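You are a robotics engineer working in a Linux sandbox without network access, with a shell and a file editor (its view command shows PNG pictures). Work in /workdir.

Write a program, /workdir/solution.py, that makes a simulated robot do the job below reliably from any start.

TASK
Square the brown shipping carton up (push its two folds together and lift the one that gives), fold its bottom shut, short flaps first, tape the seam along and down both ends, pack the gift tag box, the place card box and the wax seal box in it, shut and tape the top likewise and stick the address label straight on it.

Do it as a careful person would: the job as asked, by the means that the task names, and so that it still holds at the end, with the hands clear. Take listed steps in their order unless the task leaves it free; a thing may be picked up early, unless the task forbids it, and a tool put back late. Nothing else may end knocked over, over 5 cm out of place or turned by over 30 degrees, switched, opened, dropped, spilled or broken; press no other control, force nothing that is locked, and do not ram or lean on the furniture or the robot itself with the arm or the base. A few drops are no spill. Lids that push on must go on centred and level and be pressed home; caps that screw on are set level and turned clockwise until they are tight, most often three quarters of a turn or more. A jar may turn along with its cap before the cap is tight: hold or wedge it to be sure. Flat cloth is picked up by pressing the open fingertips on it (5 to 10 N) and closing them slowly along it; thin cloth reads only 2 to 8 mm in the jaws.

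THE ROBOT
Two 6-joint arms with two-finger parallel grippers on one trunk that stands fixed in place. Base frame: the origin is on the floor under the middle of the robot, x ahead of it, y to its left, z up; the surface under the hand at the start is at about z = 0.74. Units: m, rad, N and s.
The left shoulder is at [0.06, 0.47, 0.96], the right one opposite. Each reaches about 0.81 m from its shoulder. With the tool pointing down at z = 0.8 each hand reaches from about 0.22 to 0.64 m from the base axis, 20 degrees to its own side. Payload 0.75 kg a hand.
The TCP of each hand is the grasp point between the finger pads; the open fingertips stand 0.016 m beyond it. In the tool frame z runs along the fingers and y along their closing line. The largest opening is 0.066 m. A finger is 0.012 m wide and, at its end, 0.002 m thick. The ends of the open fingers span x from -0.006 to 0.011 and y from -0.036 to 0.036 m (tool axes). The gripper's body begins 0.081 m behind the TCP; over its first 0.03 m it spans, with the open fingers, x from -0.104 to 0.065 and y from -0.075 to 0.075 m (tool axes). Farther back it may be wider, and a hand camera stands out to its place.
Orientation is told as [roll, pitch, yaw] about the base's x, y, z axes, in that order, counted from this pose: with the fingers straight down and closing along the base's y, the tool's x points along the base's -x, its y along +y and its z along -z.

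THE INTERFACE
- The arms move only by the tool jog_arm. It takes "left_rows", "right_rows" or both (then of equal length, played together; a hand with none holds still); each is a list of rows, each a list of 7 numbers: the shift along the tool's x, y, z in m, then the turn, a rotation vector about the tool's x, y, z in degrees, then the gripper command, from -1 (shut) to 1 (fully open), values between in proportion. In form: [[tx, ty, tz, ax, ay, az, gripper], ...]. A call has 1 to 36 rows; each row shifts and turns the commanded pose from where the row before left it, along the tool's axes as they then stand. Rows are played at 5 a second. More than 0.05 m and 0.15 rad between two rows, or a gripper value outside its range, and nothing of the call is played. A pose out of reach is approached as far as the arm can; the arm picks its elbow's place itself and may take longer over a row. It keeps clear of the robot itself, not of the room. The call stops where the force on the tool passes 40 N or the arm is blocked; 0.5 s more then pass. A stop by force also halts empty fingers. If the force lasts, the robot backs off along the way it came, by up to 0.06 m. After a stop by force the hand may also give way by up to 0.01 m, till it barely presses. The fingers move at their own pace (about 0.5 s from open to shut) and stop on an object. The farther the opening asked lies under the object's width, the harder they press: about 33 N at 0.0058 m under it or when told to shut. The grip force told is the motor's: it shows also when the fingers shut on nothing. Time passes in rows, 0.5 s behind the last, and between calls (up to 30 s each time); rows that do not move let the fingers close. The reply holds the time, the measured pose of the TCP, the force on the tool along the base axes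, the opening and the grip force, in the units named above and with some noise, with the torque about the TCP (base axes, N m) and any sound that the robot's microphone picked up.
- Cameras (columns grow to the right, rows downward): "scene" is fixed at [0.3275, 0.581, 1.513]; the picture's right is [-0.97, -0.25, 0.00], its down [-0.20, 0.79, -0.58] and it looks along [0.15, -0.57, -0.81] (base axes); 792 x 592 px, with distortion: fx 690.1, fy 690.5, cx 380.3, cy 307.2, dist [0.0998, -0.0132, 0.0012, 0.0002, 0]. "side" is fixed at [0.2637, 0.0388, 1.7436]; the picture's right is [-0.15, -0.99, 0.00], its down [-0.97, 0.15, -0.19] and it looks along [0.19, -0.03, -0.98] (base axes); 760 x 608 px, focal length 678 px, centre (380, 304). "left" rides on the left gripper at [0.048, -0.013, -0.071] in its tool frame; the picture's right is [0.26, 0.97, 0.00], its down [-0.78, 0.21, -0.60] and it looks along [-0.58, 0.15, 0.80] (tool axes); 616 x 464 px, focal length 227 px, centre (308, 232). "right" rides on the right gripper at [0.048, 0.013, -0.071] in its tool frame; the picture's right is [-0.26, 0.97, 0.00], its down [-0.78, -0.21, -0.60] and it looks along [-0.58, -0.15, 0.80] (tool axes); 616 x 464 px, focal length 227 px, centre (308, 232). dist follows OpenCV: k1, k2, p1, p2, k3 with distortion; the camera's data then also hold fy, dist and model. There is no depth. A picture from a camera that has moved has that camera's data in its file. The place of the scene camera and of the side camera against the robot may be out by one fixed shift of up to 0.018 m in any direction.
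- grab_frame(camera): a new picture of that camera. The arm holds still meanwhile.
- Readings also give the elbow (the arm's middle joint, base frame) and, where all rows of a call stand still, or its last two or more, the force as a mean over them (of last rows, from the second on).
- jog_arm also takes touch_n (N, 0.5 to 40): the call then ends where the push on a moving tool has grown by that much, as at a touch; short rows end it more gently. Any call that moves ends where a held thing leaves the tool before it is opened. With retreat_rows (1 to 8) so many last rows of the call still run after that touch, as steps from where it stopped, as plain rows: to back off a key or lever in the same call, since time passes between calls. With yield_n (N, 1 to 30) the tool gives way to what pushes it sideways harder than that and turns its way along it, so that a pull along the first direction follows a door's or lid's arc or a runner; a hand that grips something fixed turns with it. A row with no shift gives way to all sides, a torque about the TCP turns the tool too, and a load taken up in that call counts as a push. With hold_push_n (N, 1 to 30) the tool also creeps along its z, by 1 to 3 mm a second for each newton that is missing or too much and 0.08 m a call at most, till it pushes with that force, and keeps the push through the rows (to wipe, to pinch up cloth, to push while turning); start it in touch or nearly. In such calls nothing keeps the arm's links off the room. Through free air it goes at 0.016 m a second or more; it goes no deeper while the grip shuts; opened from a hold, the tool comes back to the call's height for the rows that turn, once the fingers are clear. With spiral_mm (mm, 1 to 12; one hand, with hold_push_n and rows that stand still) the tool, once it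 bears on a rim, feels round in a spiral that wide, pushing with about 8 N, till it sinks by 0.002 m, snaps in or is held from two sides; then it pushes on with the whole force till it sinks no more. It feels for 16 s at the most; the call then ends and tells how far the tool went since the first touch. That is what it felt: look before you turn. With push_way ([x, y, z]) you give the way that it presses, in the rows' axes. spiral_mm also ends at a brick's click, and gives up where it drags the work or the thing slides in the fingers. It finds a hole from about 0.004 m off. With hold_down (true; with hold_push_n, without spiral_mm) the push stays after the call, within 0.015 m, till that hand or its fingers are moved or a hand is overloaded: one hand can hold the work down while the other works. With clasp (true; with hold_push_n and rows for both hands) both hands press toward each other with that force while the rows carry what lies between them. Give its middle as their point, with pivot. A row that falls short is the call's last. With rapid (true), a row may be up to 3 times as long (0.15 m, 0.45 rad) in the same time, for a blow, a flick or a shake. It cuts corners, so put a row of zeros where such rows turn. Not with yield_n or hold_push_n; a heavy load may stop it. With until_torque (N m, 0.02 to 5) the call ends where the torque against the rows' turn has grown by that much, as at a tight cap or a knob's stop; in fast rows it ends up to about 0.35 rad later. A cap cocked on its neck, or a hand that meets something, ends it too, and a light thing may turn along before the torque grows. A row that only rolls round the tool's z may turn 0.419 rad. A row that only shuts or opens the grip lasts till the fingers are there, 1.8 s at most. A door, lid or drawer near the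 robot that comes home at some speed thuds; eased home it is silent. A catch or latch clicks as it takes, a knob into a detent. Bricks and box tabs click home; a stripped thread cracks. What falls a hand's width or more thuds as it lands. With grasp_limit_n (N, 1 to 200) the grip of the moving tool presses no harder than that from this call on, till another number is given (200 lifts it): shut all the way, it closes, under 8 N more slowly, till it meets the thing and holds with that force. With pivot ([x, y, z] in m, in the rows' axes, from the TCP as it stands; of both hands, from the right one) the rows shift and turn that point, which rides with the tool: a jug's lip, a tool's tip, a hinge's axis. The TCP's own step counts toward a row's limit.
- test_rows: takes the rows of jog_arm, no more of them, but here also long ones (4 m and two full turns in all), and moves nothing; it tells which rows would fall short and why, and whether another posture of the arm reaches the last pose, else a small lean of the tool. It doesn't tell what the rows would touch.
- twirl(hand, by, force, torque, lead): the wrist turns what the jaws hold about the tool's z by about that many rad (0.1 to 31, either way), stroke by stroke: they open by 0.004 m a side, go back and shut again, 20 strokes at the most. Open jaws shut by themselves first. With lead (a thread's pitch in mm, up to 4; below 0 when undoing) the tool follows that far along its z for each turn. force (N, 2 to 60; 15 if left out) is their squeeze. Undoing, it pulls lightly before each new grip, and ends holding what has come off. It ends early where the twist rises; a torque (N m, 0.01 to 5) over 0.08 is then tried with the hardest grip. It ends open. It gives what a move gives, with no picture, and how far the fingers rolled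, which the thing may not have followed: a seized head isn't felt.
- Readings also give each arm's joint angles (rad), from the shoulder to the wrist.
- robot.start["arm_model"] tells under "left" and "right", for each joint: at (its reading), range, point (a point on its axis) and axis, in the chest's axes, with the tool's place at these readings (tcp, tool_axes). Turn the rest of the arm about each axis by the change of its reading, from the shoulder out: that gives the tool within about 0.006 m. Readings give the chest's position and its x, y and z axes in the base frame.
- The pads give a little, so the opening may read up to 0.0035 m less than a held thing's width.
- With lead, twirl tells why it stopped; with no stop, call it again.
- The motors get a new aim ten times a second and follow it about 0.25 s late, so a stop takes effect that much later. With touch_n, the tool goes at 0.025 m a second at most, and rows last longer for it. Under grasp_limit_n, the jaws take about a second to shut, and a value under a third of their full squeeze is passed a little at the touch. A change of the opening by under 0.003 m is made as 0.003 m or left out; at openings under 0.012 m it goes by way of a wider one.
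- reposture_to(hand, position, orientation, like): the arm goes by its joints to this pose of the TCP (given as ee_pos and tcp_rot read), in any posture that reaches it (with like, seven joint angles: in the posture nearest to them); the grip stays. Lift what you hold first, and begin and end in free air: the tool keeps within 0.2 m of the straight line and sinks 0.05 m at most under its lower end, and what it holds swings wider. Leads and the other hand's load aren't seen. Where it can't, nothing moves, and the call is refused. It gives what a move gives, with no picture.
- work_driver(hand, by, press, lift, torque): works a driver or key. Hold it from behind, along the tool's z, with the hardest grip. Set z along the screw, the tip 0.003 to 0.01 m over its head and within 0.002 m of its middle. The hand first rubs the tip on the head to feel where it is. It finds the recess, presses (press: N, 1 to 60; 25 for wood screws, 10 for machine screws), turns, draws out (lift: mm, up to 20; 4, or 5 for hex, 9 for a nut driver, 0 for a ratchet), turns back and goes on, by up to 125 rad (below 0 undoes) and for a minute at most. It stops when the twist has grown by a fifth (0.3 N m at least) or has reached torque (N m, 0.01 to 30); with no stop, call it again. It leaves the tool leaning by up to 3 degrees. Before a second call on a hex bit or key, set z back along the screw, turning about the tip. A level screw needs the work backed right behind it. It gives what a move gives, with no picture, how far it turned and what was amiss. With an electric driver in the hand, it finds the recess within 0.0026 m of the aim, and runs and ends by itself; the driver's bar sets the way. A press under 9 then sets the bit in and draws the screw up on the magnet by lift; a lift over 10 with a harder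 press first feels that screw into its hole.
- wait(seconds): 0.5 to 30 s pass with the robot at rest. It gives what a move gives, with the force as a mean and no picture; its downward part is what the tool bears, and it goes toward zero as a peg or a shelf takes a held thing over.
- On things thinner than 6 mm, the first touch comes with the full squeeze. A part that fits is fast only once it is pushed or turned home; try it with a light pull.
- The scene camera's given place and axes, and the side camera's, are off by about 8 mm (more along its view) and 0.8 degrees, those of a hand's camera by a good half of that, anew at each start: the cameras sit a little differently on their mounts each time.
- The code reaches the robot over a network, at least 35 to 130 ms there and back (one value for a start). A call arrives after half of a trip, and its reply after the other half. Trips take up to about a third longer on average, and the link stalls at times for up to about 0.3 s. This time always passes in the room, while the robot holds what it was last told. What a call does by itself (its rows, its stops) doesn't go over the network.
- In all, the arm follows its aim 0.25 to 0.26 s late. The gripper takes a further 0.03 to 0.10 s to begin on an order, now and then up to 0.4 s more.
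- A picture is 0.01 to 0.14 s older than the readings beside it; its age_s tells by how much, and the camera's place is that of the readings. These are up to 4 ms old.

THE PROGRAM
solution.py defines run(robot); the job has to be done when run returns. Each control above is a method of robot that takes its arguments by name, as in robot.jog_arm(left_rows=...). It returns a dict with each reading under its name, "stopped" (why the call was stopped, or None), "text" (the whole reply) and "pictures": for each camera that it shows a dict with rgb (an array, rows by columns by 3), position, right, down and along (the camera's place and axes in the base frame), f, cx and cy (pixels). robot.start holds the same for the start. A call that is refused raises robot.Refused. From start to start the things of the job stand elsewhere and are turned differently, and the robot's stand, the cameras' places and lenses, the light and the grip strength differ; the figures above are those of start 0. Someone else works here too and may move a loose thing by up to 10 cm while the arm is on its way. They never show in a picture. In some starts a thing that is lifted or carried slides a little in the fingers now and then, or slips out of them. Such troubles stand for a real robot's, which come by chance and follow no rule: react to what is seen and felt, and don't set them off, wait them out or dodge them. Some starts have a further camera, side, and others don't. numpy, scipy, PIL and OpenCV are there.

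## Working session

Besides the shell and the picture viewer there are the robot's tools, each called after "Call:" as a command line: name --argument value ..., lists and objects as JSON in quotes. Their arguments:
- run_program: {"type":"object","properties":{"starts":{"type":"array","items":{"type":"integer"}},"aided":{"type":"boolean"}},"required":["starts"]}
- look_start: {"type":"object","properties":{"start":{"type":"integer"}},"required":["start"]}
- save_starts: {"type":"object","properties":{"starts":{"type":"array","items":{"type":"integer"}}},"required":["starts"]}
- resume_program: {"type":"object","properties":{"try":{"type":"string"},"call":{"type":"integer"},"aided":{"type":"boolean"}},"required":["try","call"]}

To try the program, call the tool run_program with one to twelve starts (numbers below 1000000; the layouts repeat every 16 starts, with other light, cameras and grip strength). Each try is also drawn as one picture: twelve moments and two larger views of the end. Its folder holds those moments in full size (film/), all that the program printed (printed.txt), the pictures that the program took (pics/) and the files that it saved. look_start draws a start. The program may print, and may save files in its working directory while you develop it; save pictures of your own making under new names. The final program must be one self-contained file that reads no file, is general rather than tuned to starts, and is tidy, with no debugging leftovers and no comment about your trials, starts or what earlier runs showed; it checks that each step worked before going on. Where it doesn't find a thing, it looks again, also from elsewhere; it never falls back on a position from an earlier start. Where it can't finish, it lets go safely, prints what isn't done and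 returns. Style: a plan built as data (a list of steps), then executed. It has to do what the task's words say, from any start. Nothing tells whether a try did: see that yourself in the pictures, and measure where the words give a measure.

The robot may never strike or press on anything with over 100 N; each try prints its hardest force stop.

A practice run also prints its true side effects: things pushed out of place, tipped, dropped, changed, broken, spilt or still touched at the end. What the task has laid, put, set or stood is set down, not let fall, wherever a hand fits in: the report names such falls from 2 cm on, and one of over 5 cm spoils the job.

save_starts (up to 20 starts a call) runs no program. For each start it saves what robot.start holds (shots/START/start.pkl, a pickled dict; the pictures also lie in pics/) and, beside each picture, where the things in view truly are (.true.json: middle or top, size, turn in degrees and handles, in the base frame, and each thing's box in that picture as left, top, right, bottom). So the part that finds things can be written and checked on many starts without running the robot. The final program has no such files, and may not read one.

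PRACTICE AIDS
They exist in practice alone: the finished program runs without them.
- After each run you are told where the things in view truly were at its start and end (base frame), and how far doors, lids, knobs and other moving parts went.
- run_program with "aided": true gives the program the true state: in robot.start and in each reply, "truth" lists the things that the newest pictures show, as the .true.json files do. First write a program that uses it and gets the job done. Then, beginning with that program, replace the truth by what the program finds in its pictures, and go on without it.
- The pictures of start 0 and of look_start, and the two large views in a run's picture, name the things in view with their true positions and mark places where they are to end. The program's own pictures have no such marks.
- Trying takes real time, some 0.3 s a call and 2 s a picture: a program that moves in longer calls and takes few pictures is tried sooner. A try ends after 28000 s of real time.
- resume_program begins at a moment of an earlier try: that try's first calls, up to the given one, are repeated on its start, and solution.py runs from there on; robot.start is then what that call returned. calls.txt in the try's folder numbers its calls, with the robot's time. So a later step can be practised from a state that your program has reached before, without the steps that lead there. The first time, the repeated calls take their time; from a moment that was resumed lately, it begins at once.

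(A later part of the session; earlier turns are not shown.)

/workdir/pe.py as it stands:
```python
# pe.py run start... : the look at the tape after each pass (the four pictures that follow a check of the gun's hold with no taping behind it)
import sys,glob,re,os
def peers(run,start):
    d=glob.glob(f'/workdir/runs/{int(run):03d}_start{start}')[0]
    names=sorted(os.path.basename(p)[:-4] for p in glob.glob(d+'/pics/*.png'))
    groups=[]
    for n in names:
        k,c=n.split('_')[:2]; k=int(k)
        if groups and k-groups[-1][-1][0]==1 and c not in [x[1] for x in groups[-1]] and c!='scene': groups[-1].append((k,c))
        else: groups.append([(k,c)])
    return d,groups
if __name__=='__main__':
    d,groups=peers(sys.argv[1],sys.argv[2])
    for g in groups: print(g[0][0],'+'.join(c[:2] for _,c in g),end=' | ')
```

Call:
run_program --starts '[241,244,246,248,249,250,251,252,253,254,255,256]'

```text
start 241: the program ran to its end; ended at 891 s after 578 calls; force stops 0; side effects: none; picture: runs/116_start241/film.png
truly, at the start (base frame, m): gift tag box middle [0.638, -0.346, 0.764], turned 154.0 degrees; brown shipping carton inside top [0.504, 0.2, 0.818], turned -104.0 degrees; place card box middle [0.513, -0.273, 0.763], turned 154.0 degrees; wax seal box middle [0.61, -0.237, 0.766], turned 154.0 degrees; address label middle [0.449, 0.466, 0.815], turned -76.0 degrees; brown shipping carton front bottom flap middle [0.461, 0.21, 0.742], turned to 0.0 degrees (shut 90.0, open 0.0); brown shipping carton left bottom flap middle [0.472, 0.239, 0.748], turned to 0.0 degrees (shut 90.0, open 0.0); brown shipping carton back bottom flap middle [0.425, 0.065, 0.751], turned to 0.0 degrees (shut 90.0, open 0.0); brown shipping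 carton right bottom flap middle [0.421, 0.035, 0.744], turned to -0.0 degrees (shut 90.0, open 0.0); brown shipping carton left wall middle [0.55, 0.219, 0.748], turned to 2.0 degrees (shut 90.0, open 0.0); brown shipping carton back wall middle [0.506, 0.044, 0.751], turned to 178.0 degrees (shut 90.0, open 0.0); brown shipping carton right wall middle [0.499, 0.015, 0.744], turned to 2.0 degrees (shut 90.0, open 0.0); brown shipping carton left top flap middle [0.627, 0.2, 0.748], turned to 0.0 degrees (shut 90.0, open 0.0); brown shipping carton front top flap middle [0.624, 0.17, 0.742], turned to 0.0 degrees (shut 90.0, open 0.0); brown shipping carton back top flap middle [0.588, 0.024, 0.751], turned to 0.0 degrees (shut 90.0, open 0.0); brown shipping carton right top flap middle [0.576, -0.004, 0.744], turned to -0.0 degrees (shut 90.0, open 0.0)
truly, at the end (base frame, m): brown shipping carton middle [0.541, 0.074, 0.787], turned -69.0 degrees; address label middle [0.435, 0.03, 0.835], turned -159.0 degrees; label feeder middle [0.492, 0.478, 0.777], turned -76.0 degrees
truly, parts that move: brown shipping carton front bottom flap turns from 90 (shut) to 0 (open) degrees: 0 at the start, -1.3 to 90.2 on the way, 89.9 at the end; brown shipping carton left bottom flap turns from 90 (shut) to 0 (open) degrees: 0 at the start, 0 to 102.9 on the way, 89.7 at the end; brown shipping carton back bottom flap turns from 90 (shut) to 0 (open) degrees: 0 at the start, -7.1 to 89.9 on the way, 89.9 at the end; brown shipping carton right bottom flap turns from 90 (shut) to 0 (open) degrees: -0 at the start, -0.1 to 96.4 on the way, 89.7 at the end; brown shipping carton left wall turns from 90 (shut) to 0 (open) degrees: 2 at the start, 2 to 135 on the way, 89.7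 at the end; brown shipping carton back wall turns from 90 (shut) to 0 (open) degrees: 178 at the start, 45 to 178 on the way, 90.3 at the end; brown shipping carton right wall turns from 90 (shut) to 0 (open) degrees: 2 at the start, 2 to 135 on the way, 89.7 at the end; brown shipping carton left top flap turns from 90 (shut) to 0 (open) degrees: 0 at the start, 0 to 102 on the way, 89.9 at the end
The job is done.

start 244: the program ran to its end; ended at 860 s after 546 calls; force stops 0; side effects: none; picture: runs/116_start244/film.png
truly, at the start (base frame, m): brown shipping carton middle [0.412, 0.145, 0.742], turned -94.0 degrees; gift tag box middle [0.369, -0.226, 0.764], turned -39.0 degrees; brown shipping carton inside top [0.372, 0.148, 0.818], turned -94.0 degrees; place card box middle [0.475, -0.326, 0.763], turned -39.0 degrees; wax seal box middle [0.371, -0.338, 0.766], turned -39.0 degrees; address label middle [0.302, 0.427, 0.815], turned -94.0 degrees; brown shipping carton left bottom flap middle [0.334, 0.181, 0.748], turned to 0.0 degrees (shut 90.0, open 0.0); brown shipping carton front bottom flap middle [0.328, 0.151, 0.742], turned to 0.0 degrees (shut 90.0, open 0.0); brown shipping carton left wall middle [0.414, 0.175, 0.748], turned to 2.0 degrees (shut 90.0, open 0.0); brown shipping carton back bottom flap middle [0.318, 0.001, 0.751], turned to 0.0 degrees (shut 90.0, open 0.0); brown shipping carton back wall middle [0.402, -0.004, 0.751], turned to 178.0 degrees (shut 90.0, open 0.0); brown shipping carton left top flap middle [0.494, 0.17, 0.748], turned to 0.0 degrees (shut 90.0, open 0.0); brown shipping carton front top flap middle [0.496, 0.14, 0.742], turned to 0.0 degrees (shut 90.0, open 0.0); label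 feeder middle [0.347, 0.424, 0.777], turned -94.0 degrees; brown shipping carton back top flap middle [0.486, -0.01, 0.751], turned to 0.0 degrees (shut 90.0, open 0.0); order board middle [0.408, -0.297, 0.744], turned -39.0 degrees
truly, at the end (base frame, m): brown shipping carton middle [0.494, 0.051, 0.787], turned -75.0 degrees; address label middle [0.38, 0.014, 0.836], turned -165.0 degrees; label feeder middle [0.347, 0.424, 0.777], turned -94.0 degrees; order board middle [0.408, -0.297, 0.744], turned -39.0 degrees; red tape gun middle [0.516, 0.449, 0.769], turned -90.0 degrees
truly, parts that move: brown shipping carton left bottom flap turns from 90 (shut) to 0 (open) degrees: 0 at the start, 0 to 99.9 on the way, 89.7 at the end; brown shipping carton front bottom flap turns from 90 (shut) to 0 (open) degrees: 0 at the start, 0 to 90.3 on the way, 90 at the end; brown shipping carton left wall turns from 90 (shut) to 0 (open) degrees: 2 at the start, 2 to 135 on the way, 89.8 at the end; brown shipping carton back bottom flap turns from 90 (shut) to 0 (open) degrees: 0 at the start, -0.7 to 90.3 on the way, 90 at the end; brown shipping carton back wall turns from 90 (shut) to 0 (open) degrees: 178 at the start, 45 to 178 on the way, 90.2 at the end; brown shipping carton left top flap turns from 90 (shut) to 0 (open) degrees: 0 at the start, 0 to 100.4 on the way, 89.9 at the end; brown shipping carton front top flap turns from 90 (shut) to 0 (open) degrees: 0 at the start, -2.6 to 90.3 on the way, 90.2 at the end; brown shipping carton back top flap turns from 90 (shut) to 0 (open) degrees: 0 at the start, -0.1 to 90.3 on the way, 90.2 at the end
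The job is done.

start 246: the program ran to its end; ended at 804 s after 526 calls; force stops 0; side effects: none; picture: runs/116_start246/film.png
truly, at the start (base frame, m): gift tag box middle [0.516, -0.454, 0.764], turned -141.0 degrees; brown shipping carton inside top [0.398, 0.014, 0.818], turned -95.0 degrees; place card box middle [0.397, -0.537, 0.763], turned -141.0 degrees; wax seal box middle [0.406, -0.433, 0.766], turned -141.0 degrees; address label middle [0.307, 0.278, 0.815], turned -118.0 degrees; brown shipping carton left bottom flap middle [0.36, 0.047, 0.748], turned to 0.0 degrees (shut 90.0, open 0.0); brown shipping carton front bottom flap middle [0.354, 0.017, 0.742], turned to 0.0 degrees (shut 90.0, open 0.0); order board middle [0.439, -0.477, 0.744], turned -141.0 degrees; brown shipping carton left wall middle [0.44, 0.04, 0.748], turned to 2.0 degrees (shut 90.0, open 0.0); brown shipping carton back bottom flap middle [0.341, -0.132, 0.751], turned to 0.0 degrees (shut 90.0, open 0.0); brown shipping carton left top flap middle [0.52, 0.033, 0.748], turned to 0.0 degrees (shut 90.0, open 0.0); label feeder middle [0.347, 0.257, 0.777], turned -118.0 degrees; brown shipping carton front top flap middle [0.521, 0.003, 0.742], turned to 0.0 degrees (shut 90.0, open 0.0); brown shipping carton back wall middle [0.425, -0.139, 0.751], turned to 178.0 degrees (shut 90.0, open 0.0); brown shipping carton right bottom flap middle [0.343, -0.162, 0.744], turned to -0.0 degrees (shut 90.0, open 0.0); brown shipping carton right wall middle [0.422, -0.169, 0.744], turned to 2.0 degrees (shut 90.0, open 0.0)
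truly, at the end (base frame, m): brown shipping carton middle [0.498, 0.018, 0.787], turned -78.0 degrees; address label middle [0.387, -0.011, 0.836], turned -168.0 degrees; label feeder middle [0.347, 0.257, 0.777], turned -118.0 degrees; order board middle [0.439, -0.477, 0.744], turned -141.0 degrees
truly, parts that move: brown shipping carton left bottom flap turns from 90 (shut) to 0 (open) degrees: 0 at the start, 0 to 101.6 on the way, 89.7 at the end; brown shipping carton front bottom flap turns from 90 (shut) to 0 (open) degrees: 0 at the start, -0.9 to 90.3 on the way, 90 at the end; brown shipping carton left wall turns from 90 (shut) to 0 (open) degrees: 2 at the start, 2 to 135 on the way, 88.1 at the end; brown shipping carton back bottom flap turns from 90 (shut) to 0 (open) degrees: 0 at the start, -1.2 to 90.3 on the way, 90 at the end; brown shipping carton left top flap turns from 90 (shut) to 0 (open) degrees: 0 at the start, 0 to 98.5 on the way, 90 at the end; brown shipping carton front top flap turns from 90 (shut) to 0 (open) degrees: 0 at the start, -0.3 to 90.3 on the way, 90.2 at the end; brown shipping carton back wall turns from 90 (shut) to 0 (open) degrees: 178 at the start, 45 to 178 on the way, 91.9 at the end; brown shipping carton right bottom flap turns from 90 (shut) to 0 (open) degrees: -0 at the start, -0.1 to 100.6 on the way, 89.7 at the end
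The job is done.

start 248: the program ran to its end; ended at 968 s after 621 calls; force stops 0; side effects: none; picture: runs/116_start248/film.png
truly, at the start (base frame, m): gift tag box middle [0.448, -0.432, 0.764], turned -111.0 degrees; brown shipping carton inside top [0.383, -0.049, 0.818], turned -82.0 degrees; place card box middle [0.387, -0.563, 0.763], turned -111.0 degrees; wax seal box middle [0.343, -0.469, 0.766], turned -111.0 degrees; address label middle [0.301, 0.236, 0.815], turned -111.0 degrees; brown shipping carton left bottom flap middle [0.339, -0.024, 0.748], turned to 0.0 degrees (shut 90.0, open 0.0); brown shipping carton front bottom flap middle [0.339, -0.055, 0.742], turned to 0.0 degrees (shut 90.0, open 0.0); brown shipping carton left wall middle [0.418, -0.013, 0.748], turned to 2.0 degrees (shut 90.0, open 0.0); label feeder middle [0.343, 0.22, 0.777], turned -111.0 degrees; brown shipping carton left top flap middle [0.497, -0.002, 0.748], turned to 0.0 degrees (shut 90.0, open 0.0); brown shipping carton back bottom flap middle [0.36, -0.203, 0.751], turned to 0.0 degrees (shut 90.0, open 0.0); brown shipping carton front top flap middle [0.505, -0.032, 0.742], turned to 0.0 degrees (shut 90.0, open 0.0); brown shipping carton back wall middle [0.443, -0.192, 0.751], turned to 178.0 degrees (shut 90.0, open 0.0); brown shipping carton right bottom flap middle [0.368, -0.232, 0.744], turned to -0.0 degrees (shut 90.0, open 0.0); order board middle [0.393, -0.491, 0.744], turned -111.0 degrees; brown shipping carton right wall middle [0.447, -0.222, 0.744], turned to 2.0 degrees (shut 90.0, open 0.0)
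truly, at the end (base frame, m): brown shipping carton middle [0.488, -0.002, 0.787], turned -80.0 degrees; address label middle [0.371, -0.026, 0.835], turned -170.0 degrees; label feeder middle [0.343, 0.22, 0.777], turned -111.0 degrees; order board middle [0.393, -0.491, 0.744], turned -111.0 degrees
truly, parts that move: brown shipping carton left bottom flap turns from 90 (shut) to 0 (open) degrees: 0 at the start, 0 to 99.3 on the way, 89.7 at the end; brown shipping carton front bottom flap turns from 90 (shut) to 0 (open) degrees: 0 at the start, -1.4 to 90.1 on the way, 90 at the end; brown shipping carton left wall turns from 90 (shut) to 0 (open) degrees: 2 at the start, 2 to 135 on the way, 92.4 at the end; brown shipping carton left top flap turns from 90 (shut) to 0 (open) degrees: 0 at the start, 0 to 95.4 on the way, 89.7 at the end; brown shipping carton back bottom flap turns from 90 (shut) to 0 (open) degrees: 0 at the start, -0.4 to 90 on the way, 90 at the end; brown shipping carton front top flap turns from 90 (shut) to 0 (open) degrees: 0 at the start, -0.5 to 90.1 on the way, 90 at the end; brown shipping carton back wall turns from 90 (shut) to 0 (open) degrees: 178 at the start, 45 to 178 on the way, 87.6 at the end; brown shipping carton right bottom flap turns from 90 (shut) to 0 (open) degrees: -0 at the start, -0 to 100.9 on the way, 89.7 at the end
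Trying to tape the bottom: the tape does not run along the seam and down both ends
The job is done.

start 249: the program ran to its end; ended at 109 s after 133 calls; force stops 0; side effects: none; picture: runs/116_start249/film.png
truly, at the start (base frame, m): gift tag box middle [0.462, -0.337, 0.764], turned -104.0 degrees; brown shipping carton inside top [0.356, -0.006, 0.818], turned -60.0 degrees; place card box middle [0.417, -0.475, 0.763], turned -104.0 degrees; wax seal box middle [0.362, -0.386, 0.766], turned -104.0 degrees; address label middle [0.322, 0.249, 0.815], turned -100.0 degrees; brown shipping carton left wall middle [0.375, 0.04, 0.748], turned to 2.0 degrees (shut 90.0, open 0.0); brown shipping carton left bottom flap middle [0.306, -0.001, 0.748], turned to 0.0 degrees (shut 90.0, open 0.0); brown shipping carton front bottom flap middle [0.318, -0.029, 0.742], turned to 0.0 degrees (shut 90.0, open 0.0); brown shipping carton left top flap middle [0.444, 0.08, 0.748], turned to 0.0 degrees (shut 90.0, open 0.0); brown shipping carton front top flap middle [0.462, 0.056, 0.742], turned to 0.0 degrees (shut 90.0, open 0.0); order board middle [0.415, -0.402, 0.744], turned -104.0 degrees; brown shipping carton back bottom flap middle [0.394, -0.158, 0.751], turned to 0.0 degrees (shut 90.0, open 0.0); label feeder middle [0.366, 0.241, 0.777], turned -100.0 degrees; brown shipping carton back wall middle [0.466, -0.115, 0.751], turned to 178.0 degrees (shut 90.0, open 0.0); brown shipping carton back top flap middle [0.538, -0.073, 0.751], turned to 0.0 degrees (shut 90.0, open 0.0); red tape gun middle [0.525, 0.3, 0.769], turned -90.0 degrees
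truly, at the end (base frame, m): brown shipping carton middle [0.39, 0.014, 0.742], turned -60.0 degrees; gift tag box middle [0.462, -0.337, 0.764], turned -104.0 degrees; brown shipping carton inside top [0.356, -0.006, 0.818], turned -60.0 degrees; place card box middle [0.417, -0.475, 0.763], turned -104.0 degrees; wax seal box middle [0.362, -0.386, 0.766], turned -104.0 degrees; address label middle [0.322, 0.249, 0.815], turned -100.0 degrees; label feeder middle [0.366, 0.241, 0.777], turned -100.0 degrees; order board middle [0.415, -0.402, 0.744], turned -104.0 degrees
truly, parts that move: brown shipping carton left wall turns from 90 (shut) to 0 (open) degrees: 2 at the start, 2 to 2 on the way, 2 at the end; brown shipping carton left bottom flap turns from 90 (shut) to 0 (open) degrees: 0 at the start, 0 to 0 on the way, 0 at the end; brown shipping carton front bottom flap turns from 90 (shut) to 0 (open) degrees: 0 at the start, 0 to 0 on the way, 0 at the end; brown shipping carton left top flap turns from 90 (shut) to 0 (open) degrees: 0 at the start, 0 to 0 on the way, 0 at the end; brown shipping carton front top flap turns from 90 (shut) to 0 (open) degrees: 0 at the start, 0 to 0 on the way, 0 at the end; brown shipping carton back bottom flap turns from 90 (shut) to 0 (open) degrees: 0 at the start, 0 to 0 on the way, 0 at the end; brown shipping carton back wall turns from 90 (shut) to 0 (open) degrees: 178 at the start, 178 to 178 on the way, 178 at the end; brown shipping carton back top flap turns from 90 (shut) to 0 (open) degrees: 0 at the start, 0 to 0 on the way, 0 at the end
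Trying to find the things: the wax seal box is not to be seen
Trying to find the things: the wax seal box is not to be seen
Trying to find the things: the wax seal box is not to be seen
Trying to find the things: the wax seal box is not to be seen
Not done: find the things; lift the flat carton's fold; square the carton up; stand it with its bottom up; fold the bottom's short flaps; fold the bottom's long flaps; tape the bottom; tip the carton over; stand it upright; pack the gift tag box; pack the place card box; make room between them; pack the wax seal box; fold the top's short flaps; fold the top's long flaps; tape the top; take the address label; stick the label on; see that the label lies straight.

start 250: the program ran to its end; ended at 791 s after 556 calls; force stops 0; side effects: none; picture: runs/116_start250/film.png
truly, at the start (base frame, m): brown shipping carton middle [0.459, 0.08, 0.742], turned -95.0 degrees; gift tag box middle [0.386, -0.402, 0.764], turned 53.0 degrees; brown shipping carton inside top [0.42, 0.084, 0.818], turned -95.0 degrees; place card box middle [0.481, -0.292, 0.763], turned 53.0 degrees; wax seal box middle [0.497, -0.395, 0.766], turned 53.0 degrees; address label middle [0.323, 0.289, 0.815], turned -94.0 degrees; brown shipping carton back bottom flap middle [0.363, -0.062, 0.751], turned to 0.0 degrees (shut 90.0, open 0.0); brown shipping carton left bottom flap middle [0.382, 0.117, 0.748], turned to 0.0 degrees (shut 90.0, open 0.0); brown shipping carton front bottom flap middle [0.376, 0.087, 0.742], turned to 0.0 degrees (shut 90.0, open 0.0); brown shipping carton back wall middle [0.447, -0.069, 0.751], turned to 178.0 degrees (shut 90.0, open 0.0); brown shipping carton left wall middle [0.462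, 0.11, 0.748], turned to 2.0 degrees (shut 90.0, open 0.0); brown shipping carton back top flap middle [0.531, -0.076, 0.751], turned to 0.0 degrees (shut 90.0, open 0.0); label feeder middle [0.368, 0.286, 0.777], turned -94.0 degrees; order board middle [0.455, -0.36, 0.744], turned 53.0 degrees; brown shipping carton left top flap middle [0.542, 0.104, 0.748], turned to 0.0 degrees (shut 90.0, open 0.0); brown shipping carton front top flap middle [0.543, 0.073, 0.742], turned to 0.0 degrees (shut 90.0, open 0.0)
truly, at the end (base frame, m): brown shipping carton middle [0.504, 0.037, 0.787], turned -76.0 degrees; address label middle [0.39, 0.006, 0.835], turned -166.0 degrees; label feeder middle [0.368, 0.286, 0.777], turned -94.0 degrees; order board middle [0.455, -0.36, 0.744], turned 53.0 degrees
truly, parts that move: brown shipping carton back bottom flap turns from 90 (shut) to 0 (open) degrees: 0 at the start, -1.5 to 90.3 on the way, 90.1 at the end; brown shipping carton left bottom flap turns from 90 (shut) to 0 (open) degrees: 0 at the start, 0 to 100.4 on the way, 89.7 at the end; brown shipping carton front bottom flap turns from 90 (shut) to 0 (open) degrees: 0 at the start, 0 to 90.3 on the way, 90 at the end; brown shipping carton back wall turns from 90 (shut) to 0 (open) degrees: 178 at the start, 45 to 178 on the way, 90.1 at the end; brown shipping carton left wall turns from 90 (shut) to 0 (open) degrees: 2 at the start, 2 to 135 on the way, 89.9 at the end; brown shipping carton back top flap turns from 90 (shut) to 0 (open) degrees: 0 at the start, 0 to 90.3 on the way, 90.3 at the end; brown shipping carton left top flap turns from 90 (shut) to 0 (open) degrees: 0 at the start, 0 to 101.5 on the way, 89.9 at the end; brown shipping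 carton front top flap turns from 90 (shut) to 0 (open) degrees: 0 at the start, -0.9 to 90.3 on the way, 90.2 at the end
Trying to pack the wax seal box: the wax seal box is not where it was
The job is done.

start 251: the program ran to its end; ended at 799 s after 542 calls; force stops 0; side effects: none; picture: runs/116_start251/film.png
truly, at the start (base frame, m): gift tag box middle [0.516, -0.285, 0.764], turned -16.0 degrees; brown shipping carton inside top [0.451, 0.056, 0.818], turned -99.0 degrees; place card box middle [0.653, -0.335, 0.763], turned -16.0 degrees; wax seal box middle [0.563, -0.387, 0.766], turned -16.0 degrees; address label middle [0.43, 0.253, 0.815], turned -60.0 degrees; brown shipping carton left bottom flap middle [0.417, 0.093, 0.748], turned to 0.0 degrees (shut 90.0, open 0.0); brown shipping carton front bottom flap middle [0.408, 0.064, 0.742], turned to 0.0 degrees (shut 90.0, open 0.0); brown shipping carton back bottom flap middle [0.383, -0.084, 0.751], turned to 0.0 degrees (shut 90.0, open 0.0); brown shipping carton right bottom flap middle [0.382, -0.114, 0.744], turned to -0.0 degrees (shut 90.0, open 0.0); brown shipping carton left wall middle [0.495, 0.08, 0.748], turned to 2.0 degrees (shut 90.0, open 0.0); brown shipping carton back wall middle [0.466, -0.098, 0.751], turned to 178.0 degrees (shut 90.0, open 0.0); label feeder middle [0.468, 0.276, 0.777], turned -60.0 degrees; brown shipping carton right wall middle [0.461, -0.128, 0.744], turned to 2.0 degrees (shut 90.0, open 0.0); brown shipping carton left top flap middle [0.574, 0.067, 0.748], turned to 0.0 degrees (shut 90.0, open 0.0); brown shipping carton front top flap middle [0.573, 0.036, 0.742], turned to 0.0 degrees (shut 90.0, open 0.0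); brown shipping carton back top flap middle [0.549, -0.112, 0.751], turned to 0.0 degrees (shut 90.0, open 0.0)
truly, at the end (base frame, m): brown shipping carton middle [0.484, 0.082, 0.787], turned -70.0 degrees; address label middle [0.373, 0.041, 0.835], turned -160.0 degrees; label feeder middle [0.468, 0.276, 0.777], turned -60.0 degrees; brown shipping carton left top flap middle [0.388, 0.121, 0.829], turned to 90.0 degrees (shut 90.0, open 0.0); brown shipping carton left wall middle [0.375, 0.157, 0.787], turned to 90.1 degrees (shut 90.0, open 0.0)
truly, parts that move: brown shipping carton left bottom flap turns from 90 (shut) to 0 (open) degrees: 0 at the start, 0 to 101.6 on the way, 89.7 at the end; brown shipping carton front bottom flap turns from 90 (shut) to 0 (open) degrees: 0 at the start, -0.6 to 90.2 on the way, 90 at the end; brown shipping carton back bottom flap turns from 90 (shut) to 0 (open) degrees: 0 at the start, -2.7 to 90.2 on the way, 90 at the end; brown shipping carton right bottom flap turns from 90 (shut) to 0 (open) degrees: -0 at the start, -0 to 99.1 on the way, 89.7 at the end; brown shipping carton left wall turns from 90 (shut) to 0 (open) degrees: 2 at the start, 2 to 135 on the way, 90.1 at the end; brown shipping carton back wall turns from 90 (shut) to 0 (open) degrees: 178 at the start, 45 to 178 on the way, 89.9 at the end; brown shipping carton right wall turns from 90 (shut) to 0 (open) degrees: 2 at the start, 2 to 135 on the way, 90.1 at the end; brown shipping carton left top flap turns from 90 (shut) to 0 (open) degrees: 0 at the start, 0 to 97.9 on the way, 90 at the end
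The job is done.

start 252: the program ran to its end; ended at 784 s after 534 calls; force stops 0; side effects: none; picture: runs/116_start252/film.png
truly, at the start (base frame, m): gift tag box middle [0.469, -0.354, 0.764], turned -155.0 degrees; brown shipping carton inside top [0.384, 0.118, 0.818], turned -83.0 degrees; place card box middle [0.333, -0.407, 0.763], turned -155.0 degrees; wax seal box middle [0.367, -0.308, 0.766], turned -155.0 degrees; address label middle [0.3, 0.39, 0.815], turned -108.0 degrees; brown shipping carton left bottom flap middle [0.34, 0.144, 0.748], turned to 0.0 degrees (shut 90.0, open 0.0); brown shipping carton front bottom flap middle [0.34, 0.113, 0.742], turned to 0.0 degrees (shut 90.0, open 0.0); brown shipping carton left wall middle [0.419, 0.153, 0.748], turned to 2.0 degrees (shut 90.0, open 0.0); brown shipping carton back bottom flap middle [0.357, -0.036, 0.751], turned to 0.0 degrees (shut 90.0, open 0.0); brown shipping carton left top flap middle [0.499, 0.163, 0.748], turned to 0.0 degrees (shut 90.0, open 0.0); brown shipping carton right wall middle [0.444, -0.056, 0.744], turned to 2.0 degrees (shut 90.0, open 0.0); brown shipping carton back wall middle [0.441, -0.026, 0.751], turned to 178.0 degrees (shut 90.0, open 0.0); brown shipping carton front top flap middle [0.506, 0.133, 0.742], turned to 0.0 degrees (shut 90.0, open 0.0); label feeder middle [0.343, 0.376, 0.777], turned -108.0 degrees; brown shipping carton back top flap middle [0.524, -0.016, 0.751], turned to 0.0 degrees (shut 90.0, open 0.0); order board middle [0.388, -0.359, 0.744], turned -155.0 degrees
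truly, at the end (base frame, m): brown shipping carton middle [0.506, 0.078, 0.787], turned -74.0 degrees; address label middle [0.399, 0.037, 0.835], turned -164.0 degrees; label feeder middle [0.343, 0.376, 0.777], turned -108.0 degrees; order board middle [0.388, -0.359, 0.744], turned -155.0 degrees; red tape gun middle [0.518, 0.417, 0.769], turned -88.0 degrees; brown shipping carton left top flap middle [0.414, 0.123, 0.829], turned to 90.0 degrees (shut 90.0, open 0.0)
truly, parts that move: brown shipping carton left bottom flap turns from 90 (shut) to 0 (open) degrees: 0 at the start, 0 to 100.2 on the way, 89.7 at the end; brown shipping carton front bottom flap turns from 90 (shut) to 0 (open) degrees: 0 at the start, 0 to 90.3 on the way, 90 at the end; brown shipping carton left wall turns from 90 (shut) to 0 (open) degrees: 2 at the start, 2 to 135 on the way, 89.9 at the end; brown shipping carton back bottom flap turns from 90 (shut) to 0 (open) degrees: 0 at the start, -0.2 to 90.3 on the way, 90 at the end; brown shipping carton left top flap turns from 90 (shut) to 0 (open) degrees: 0 at the start, 0 to 100.3 on the way, 90 at the end; brown shipping carton right wall turns from 90 (shut) to 0 (open) degrees: 2 at the start, 2 to 135 on the way, 89.9 at the end; brown shipping carton back wall turns from 90 (shut) to 0 (open) degrees: 178 at the start, 45 to 178 on the way, 90.1 at the end; brown shipping carton front top flap turns from 90 (shut) to 0 (open) degrees: 0 at the start, -2.7 to 90.3 on the way, 90.2 at the end
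The job is done.

start 253: the program ran to its end; ended at 858 s after 544 calls; force stops 0; side effects: none; picture: runs/116_start253/film.png
truly, at the start (base frame, m): brown shipping carton middle [0.466, 0.014, 0.742], turned -88.0 degrees; gift tag box middle [0.39, -0.457, 0.764], turned 62.0 degrees; brown shipping carton inside top [0.426, 0.012, 0.818], turned -88.0 degrees; place card box middle [0.468, -0.335, 0.763], turned 62.0 degrees; wax seal box middle [0.5, -0.434, 0.766], turned 62.0 degrees; address label middle [0.372, 0.28, 0.815], turned -67.0 degrees; brown shipping carton left bottom flap middle [0.385, 0.041, 0.748], turned to 0.0 degrees (shut 90.0, open 0.0); brown shipping carton front bottom flap middle [0.382, 0.011, 0.742], turned to 0.0 degrees (shut 90.0, open 0.0); order board middle [0.452, -0.406, 0.744], turned 62.0 degrees; brown shipping carton left wall middle [0.465, 0.044, 0.748], turned to 2.0 degrees (shut 90.0, open 0.0); brown shipping carton right wall middle [0.472, -0.167, 0.744], turned to 2.0 degrees (shut 90.0, open 0.0); brown shipping carton right bottom flap middle [0.392, -0.169, 0.744], turned to -0.0 degrees (shut 90.0, open 0.0); brown shipping carton back wall middle [0.471, -0.136, 0.751], turned to 178.0 degrees (shut 90.0, open 0.0); brown shipping carton back bottom flap middle [0.387, -0.139, 0.751], turned to 0.0 degrees (shut 90.0, open 0.0); label feeder middle [0.413, 0.298, 0.777], turned -67.0 degrees; brown shipping carton back top flap middle [0.554, -0.134, 0.751], turned to 0.0 degrees (shut 90.0, open 0.0)
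truly, at the end (base frame, m): brown shipping carton middle [0.505, 0.072, 0.787], turned -70.0 degrees; address label middle [0.393, 0.033, 0.836], turned -160.0 degrees; label feeder middle [0.413, 0.298, 0.777], turned -67.0 degrees; order board middle [0.452, -0.406, 0.744], turned 62.0 degrees
truly, parts that move: brown shipping carton left bottom flap turns from 90 (shut) to 0 (open) degrees: 0 at the start, 0 to 100.2 on the way, 89.7 at the end; brown shipping carton front bottom flap turns from 90 (shut) to 0 (open) degrees: 0 at the start, -0.6 to 90.3 on the way, 90 at the end; brown shipping carton left wall turns from 90 (shut) to 0 (open) degrees: 2 at the start, 2 to 135 on the way, 90.9 at the end; brown shipping carton right wall turns from 90 (shut) to 0 (open) degrees: 2 at the start, 2 to 135 on the way, 90.9 at the end; brown shipping carton right bottom flap turns from 90 (shut) to 0 (open) degrees: -0 at the start, -0 to 99.9 on the way, 89.7 at the end; brown shipping carton back wall turns from 90 (shut) to 0 (open) degrees: 178 at the start, 45 to 178 on the way, 89.1 at the end; brown shipping carton back bottom flap turns from 90 (shut) to 0 (open) degrees: 0 at the start, -3 to 90.3 on the way, 90 at the end; brown shipping carton back top flap turns from 90 (shut) to 0 (open) degrees: 0 at the start, -0.4 to 90.3 on the way, 90.2 at the end
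The job is done.

start 254: the program ran to its end; ended at 836 s after 595 calls; force stops 0; side effects: none; picture: runs/116_start254/film.png
truly, at the start (base frame, m): brown shipping carton middle [0.47, 0.046, 0.742], turned -95.0 degrees; gift tag box middle [0.42, -0.319, 0.764], turned -23.0 degrees; brown shipping carton inside top [0.431, 0.049, 0.818], turned -95.0 degrees; place card box middle [0.549, -0.385, 0.763], turned -23.0 degrees; wax seal box middle [0.453, -0.426, 0.766], turned -23.0 degrees; address label middle [0.362, 0.277, 0.815], turned -107.0 degrees; brown shipping carton left bottom flap middle [0.393, 0.083, 0.748], turned to 0.0 degrees (shut 90.0, open 0.0); brown shipping carton front bottom flap middle [0.387, 0.053, 0.742], turned to 0.0 degrees (shut 90.0, open 0.0); brown shipping carton left wall middle [0.473, 0.076, 0.748], turned to 2.0 degrees (shut 90.0, open 0.0); brown shipping carton back bottom flap middle [0.374, -0.096, 0.751], turned to 0.0 degrees (shut 90.0, open 0.0); label feeder middle [0.405, 0.264, 0.777], turned -107.0 degrees; brown shipping carton back wall middle [0.457, -0.103, 0.751], turned to 178.0 degrees (shut 90.0, open 0.0); brown shipping carton left top flap middle [0.553, 0.069, 0.748], turned to 0.0 degrees (shut 90.0, open 0.0); brown shipping carton right top flap middle [0.534, -0.14, 0.744], turned to -0.0 degrees (shut 90.0, open 0.0); brown shipping carton back top flap middle [0.541, -0.11, 0.751], turned to 0.0 degrees (shut 90.0, open 0.0); brown shipping carton front top flap middle [0.554, 0.039, 0.742], turned to 0.0 degrees (shut 90.0, open 0.0)
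truly, at the end (base frame, m): brown shipping carton middle [0.503, 0.054, 0.787], turned -70.0 degrees; address label middle [0.395, 0.012, 0.835], turned -159.0 degrees; label feeder middle [0.405, 0.264, 0.777], turned -107.0 degrees; order board middle [0.477, -0.376, 0.744], turned -23.0 degrees
truly, parts that move: brown shipping carton left bottom flap turns from 90 (shut) to 0 (open) degrees: 0 at the start, 0 to 102.2 on the way, 89.7 at the end; brown shipping carton front bottom flap turns from 90 (shut) to 0 (open) degrees: 0 at the start, -0.5 to 90.3 on the way, 90 at the end; brown shipping carton left wall turns from 90 (shut) to 0 (open) degrees: 2 at the start, 2 to 135 on the way, 92.4 at the end; brown shipping carton back bottom flap turns from 90 (shut) to 0 (open) degrees: 0 at the start, -2.6 to 90.3 on the way, 90 at the end; brown shipping carton back wall turns from 90 (shut) to 0 (open) degrees: 178 at the start, 45 to 178 on the way, 87.6 at the end; brown shipping carton left top flap turns from 90 (shut) to 0 (open) degrees: 0 at the start, 0 to 103.9 on the way, 89.9 at the end; brown shipping carton right top flap turns from 90 (shut) to 0 (open) degrees: -0 at the start, -0 to 98.7 on the way, 89.9 at the end; brown shipping carton back top flap turns from 90 (shut) to 0 (open) degrees: 0 at the start, -1.5 to 90.2 on the way, 90.2 at the end
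Trying to pack the gift tag box: the gift tag box is not where it was
Trying to pack the gift tag box: a move was cut short: stopped in row 6 (right hand): the held thing left the tool; the commanded pose is now the measured one
The job is done.

start 255: the program ran to its end; ended at 842 s after 551 calls; force stops 0; side effects: none; picture: runs/116_start255/film.png
truly, at the start (base frame, m): brown shipping carton middle [0.482, 0.034, 0.742], turned -87.0 degrees; gift tag box middle [0.605, -0.354, 0.764], turned -165.0 degrees; brown shipping carton inside top [0.443, 0.032, 0.818], turned -87.0 degrees; place card box middle [0.462, -0.381, 0.763], turned -165.0 degrees; wax seal box middle [0.513, -0.29, 0.766], turned -165.0 degrees; address label middle [0.383, 0.266, 0.815], turned -103.0 degrees; brown shipping carton left bottom flap middle [0.401, 0.06, 0.748], turned to 0.0 degrees (shut 90.0, open 0.0); brown shipping carton front bottom flap middle [0.399, 0.029, 0.742], turned to 0.0 degrees (shut 90.0, open 0.0); order board middle [0.525, -0.344, 0.744], turned -165.0 degrees; brown shipping carton back bottom flap middle [0.406, -0.12, 0.751], turned to 0.0 degrees (shut 90.0, open 0.0); label feeder middle [0.427, 0.256, 0.777], turned -103.0 degrees; brown shipping carton left wall middle [0.481, 0.064, 0.748], turned to 2.0 degrees (shut 90.0, open 0.0); brown shipping carton back wall middle [0.49, -0.116, 0.751], turned to 178.0 degrees (shut 90.0, open 0.0); brown shipping carton back top flap middle [0.574, -0.112, 0.751], turned to 0.0 degrees (shut 90.0, open 0.0); brown shipping carton left top flap middle [0.561, 0.068, 0.748], turned to 0.0 degrees (shut 90.0, open 0.0); brown shipping carton front top flap middle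 [0.566, 0.038, 0.742], turned to 0.0 degrees (shut 90.0, open 0.0)
truly, at the end (base frame, m): brown shipping carton middle [0.492, 0.034, 0.787], turned -74.0 degrees; address label middle [0.381, 0.001, 0.835], turned -164.0 degrees; label feeder middle [0.427, 0.256, 0.777], turned -103.0 degrees
truly, parts that move: brown shipping carton left bottom flap turns from 90 (shut) to 0 (open) degrees: 0 at the start, 0 to 101.7 on the way, 89.7 at the end; brown shipping carton front bottom flap turns from 90 (shut) to 0 (open) degrees: 0 at the start, -0.6 to 90.3 on the way, 90 at the end; brown shipping carton back bottom flap turns from 90 (shut) to 0 (open) degrees: 0 at the start, -2.1 to 90.3 on the way, 90 at the end; brown shipping carton left wall turns from 90 (shut) to 0 (open) degrees: 2 at the start, 2 to 135 on the way, 89.9 at the end; brown shipping carton back wall turns from 90 (shut) to 0 (open) degrees: 178 at the start, 45 to 178 on the way, 90.1 at the end; brown shipping carton back top flap turns from 90 (shut) to 0 (open) degrees: 0 at the start, 0 to 90.3 on the way, 90.3 at the end; brown shipping carton left top flap turns from 90 (shut) to 0 (open) degrees: 0 at the start, 0 to 100.7 on the way, 89.9 at the end; brown shipping carton front top flap turns from 90 (shut) to 0 (open) degrees: 0 at the start, -3.3 to 90.3 on the way, 90.2 at the end
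The job is done.

start 256: the program ran to its end; ended at 822 s after 545 calls; force stops 0; side effects: none; picture: runs/116_start256/film.png
truly, at the start (base frame, m): gift tag box middle [0.472, -0.373, 0.764], turned 73.0 degrees; brown shipping carton inside top [0.4, 0.073, 0.818], turned -69.0 degrees; place card box middle [0.523, -0.237, 0.763], turned 73.0 degrees; wax seal box middle [0.574, -0.328, 0.766], turned 73.0 degrees; address label middle [0.373, 0.365, 0.815], turned -90.0 degrees; brown shipping carton left wall middle [0.426, 0.116, 0.748], turned to 2.0 degrees (shut 90.0, open 0.0); brown shipping carton left bottom flap middle [0.351, 0.086, 0.748], turned to 0.0 degrees (shut 90.0, open 0.0); brown shipping carton front bottom flap middle [0.358, 0.057, 0.742], turned to 0.0 degrees (shut 90.0, open 0.0); brown shipping carton left top flap middle [0.5, 0.145, 0.748], turned to 0.0 degrees (shut 90.0, open 0.0); brown shipping carton front top flap middle [0.515, 0.118, 0.742], turned to 0.0 degrees (shut 90.0, open 0.0); label feeder middle [0.418, 0.366, 0.777], turned -90.0 degrees; brown shipping carton back wall middle [0.491, -0.052, 0.751], turned to 178.0 degrees (shut 90.0, open 0.0); brown shipping carton back bottom flap middle [0.413, -0.083, 0.751], turned to 0.0 degrees (shut 90.0, open 0.0); brown shipping carton back top flap middle [0.569, -0.022, 0.751], turned to 0.0 degrees (shut 90.0, open 0.0); brown shipping carton right bottom flap middle [0.428, -0.109, 0.744], turned to -0.0 degrees (shut 90.0, open 0.0); brown shipping carton right wall middle [0.502, -0.08, 0.744], turned to 2.0 degrees (shut 90.0, open 0.0)
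truly, at the end (base frame, m): brown shipping carton middle [0.503, 0.068, 0.787], turned -69.0 degrees; address label middle [0.393, 0.024, 0.836], turned -159.0 degrees; label feeder middle [0.418, 0.366, 0.777], turned -90.0 degrees
truly, parts that move: brown shipping carton left wall turns from 90 (shut) to 0 (open) degrees: 2 at the start, 2 to 135 on the way, 92.4 at the end; brown shipping carton left bottom flap turns from 90 (shut) to 0 (open) degrees: 0 at the start, 0 to 99.9 on the way, 89.7 at the end; brown shipping carton front bottom flap turns from 90 (shut) to 0 (open) degrees: 0 at the start, 0 to 90.1 on the way, 90 at the end; brown shipping carton left top flap turns from 90 (shut) to 0 (open) degrees: 0 at the start, 0 to 100.2 on the way, 89.7 at the end; brown shipping carton front top flap turns from 90 (shut) to 0 (open) degrees: 0 at the start, -1.5 to 90.1 on the way, 90 at the end; brown shipping carton back wall turns from 90 (shut) to 0 (open) degrees: 178 at the start, 45 to 178 on the way, 87.6 at the end; brown shipping carton back bottom flap turns from 90 (shut) to 0 (open) degrees: 0 at the start, -0.4 to 90.1 on the way, 90 at the end; brown shipping carton back top flap turns from 90 (shut) to 0 (open) degrees: 0 at the start, 0 to 90.1 on the way, 90 at the end
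The job is done.
```

```bash
cd /workdir; cmp solution.py bak/solution_116.py && echo same; python3 vf.py 116:241 116:244 116:246 116:248 116:250 116:251 && cp shots.png shots_a.png; python3 vf.py 116:252 116:253 116:254 116:255 116:256 && cp shots.png shots_b.png; python3 pe.py 116 249
```

```text
same
0 le | 0 ri | 0 sc | 0 si | 3 sc+si | 6 le | 8 le | 11 le | 13 le | 16 le | 19 ri | 22 ri | 24 ri | 28 ri | 30 ri | 32 sc+si | 35 le+ri | 39 sc+si+le+ri | 44 sc+si+le+ri | 49 sc+si+le+ri | 54 sc+si+le+ri | 59 sc+si+le+ri | 63 sc+si | 66 le+ri | 70 sc+si+le+ri | 75 sc+si+le+ri | 80 sc+si+le+ri | 85 sc+si+le+ri | 89 sc+si | 92 le+ri | 96 sc+si+le+ri | 101 sc+si+le+ri | 106 sc+si+le+ri | 111 sc+si+le+ri | 115 sc+si | 118 le+ri | 122 sc+si+le+ri | 127 sc+si+le+ri | 132 sc+si+le+ri | 137 sc+si+le+ri | 
```

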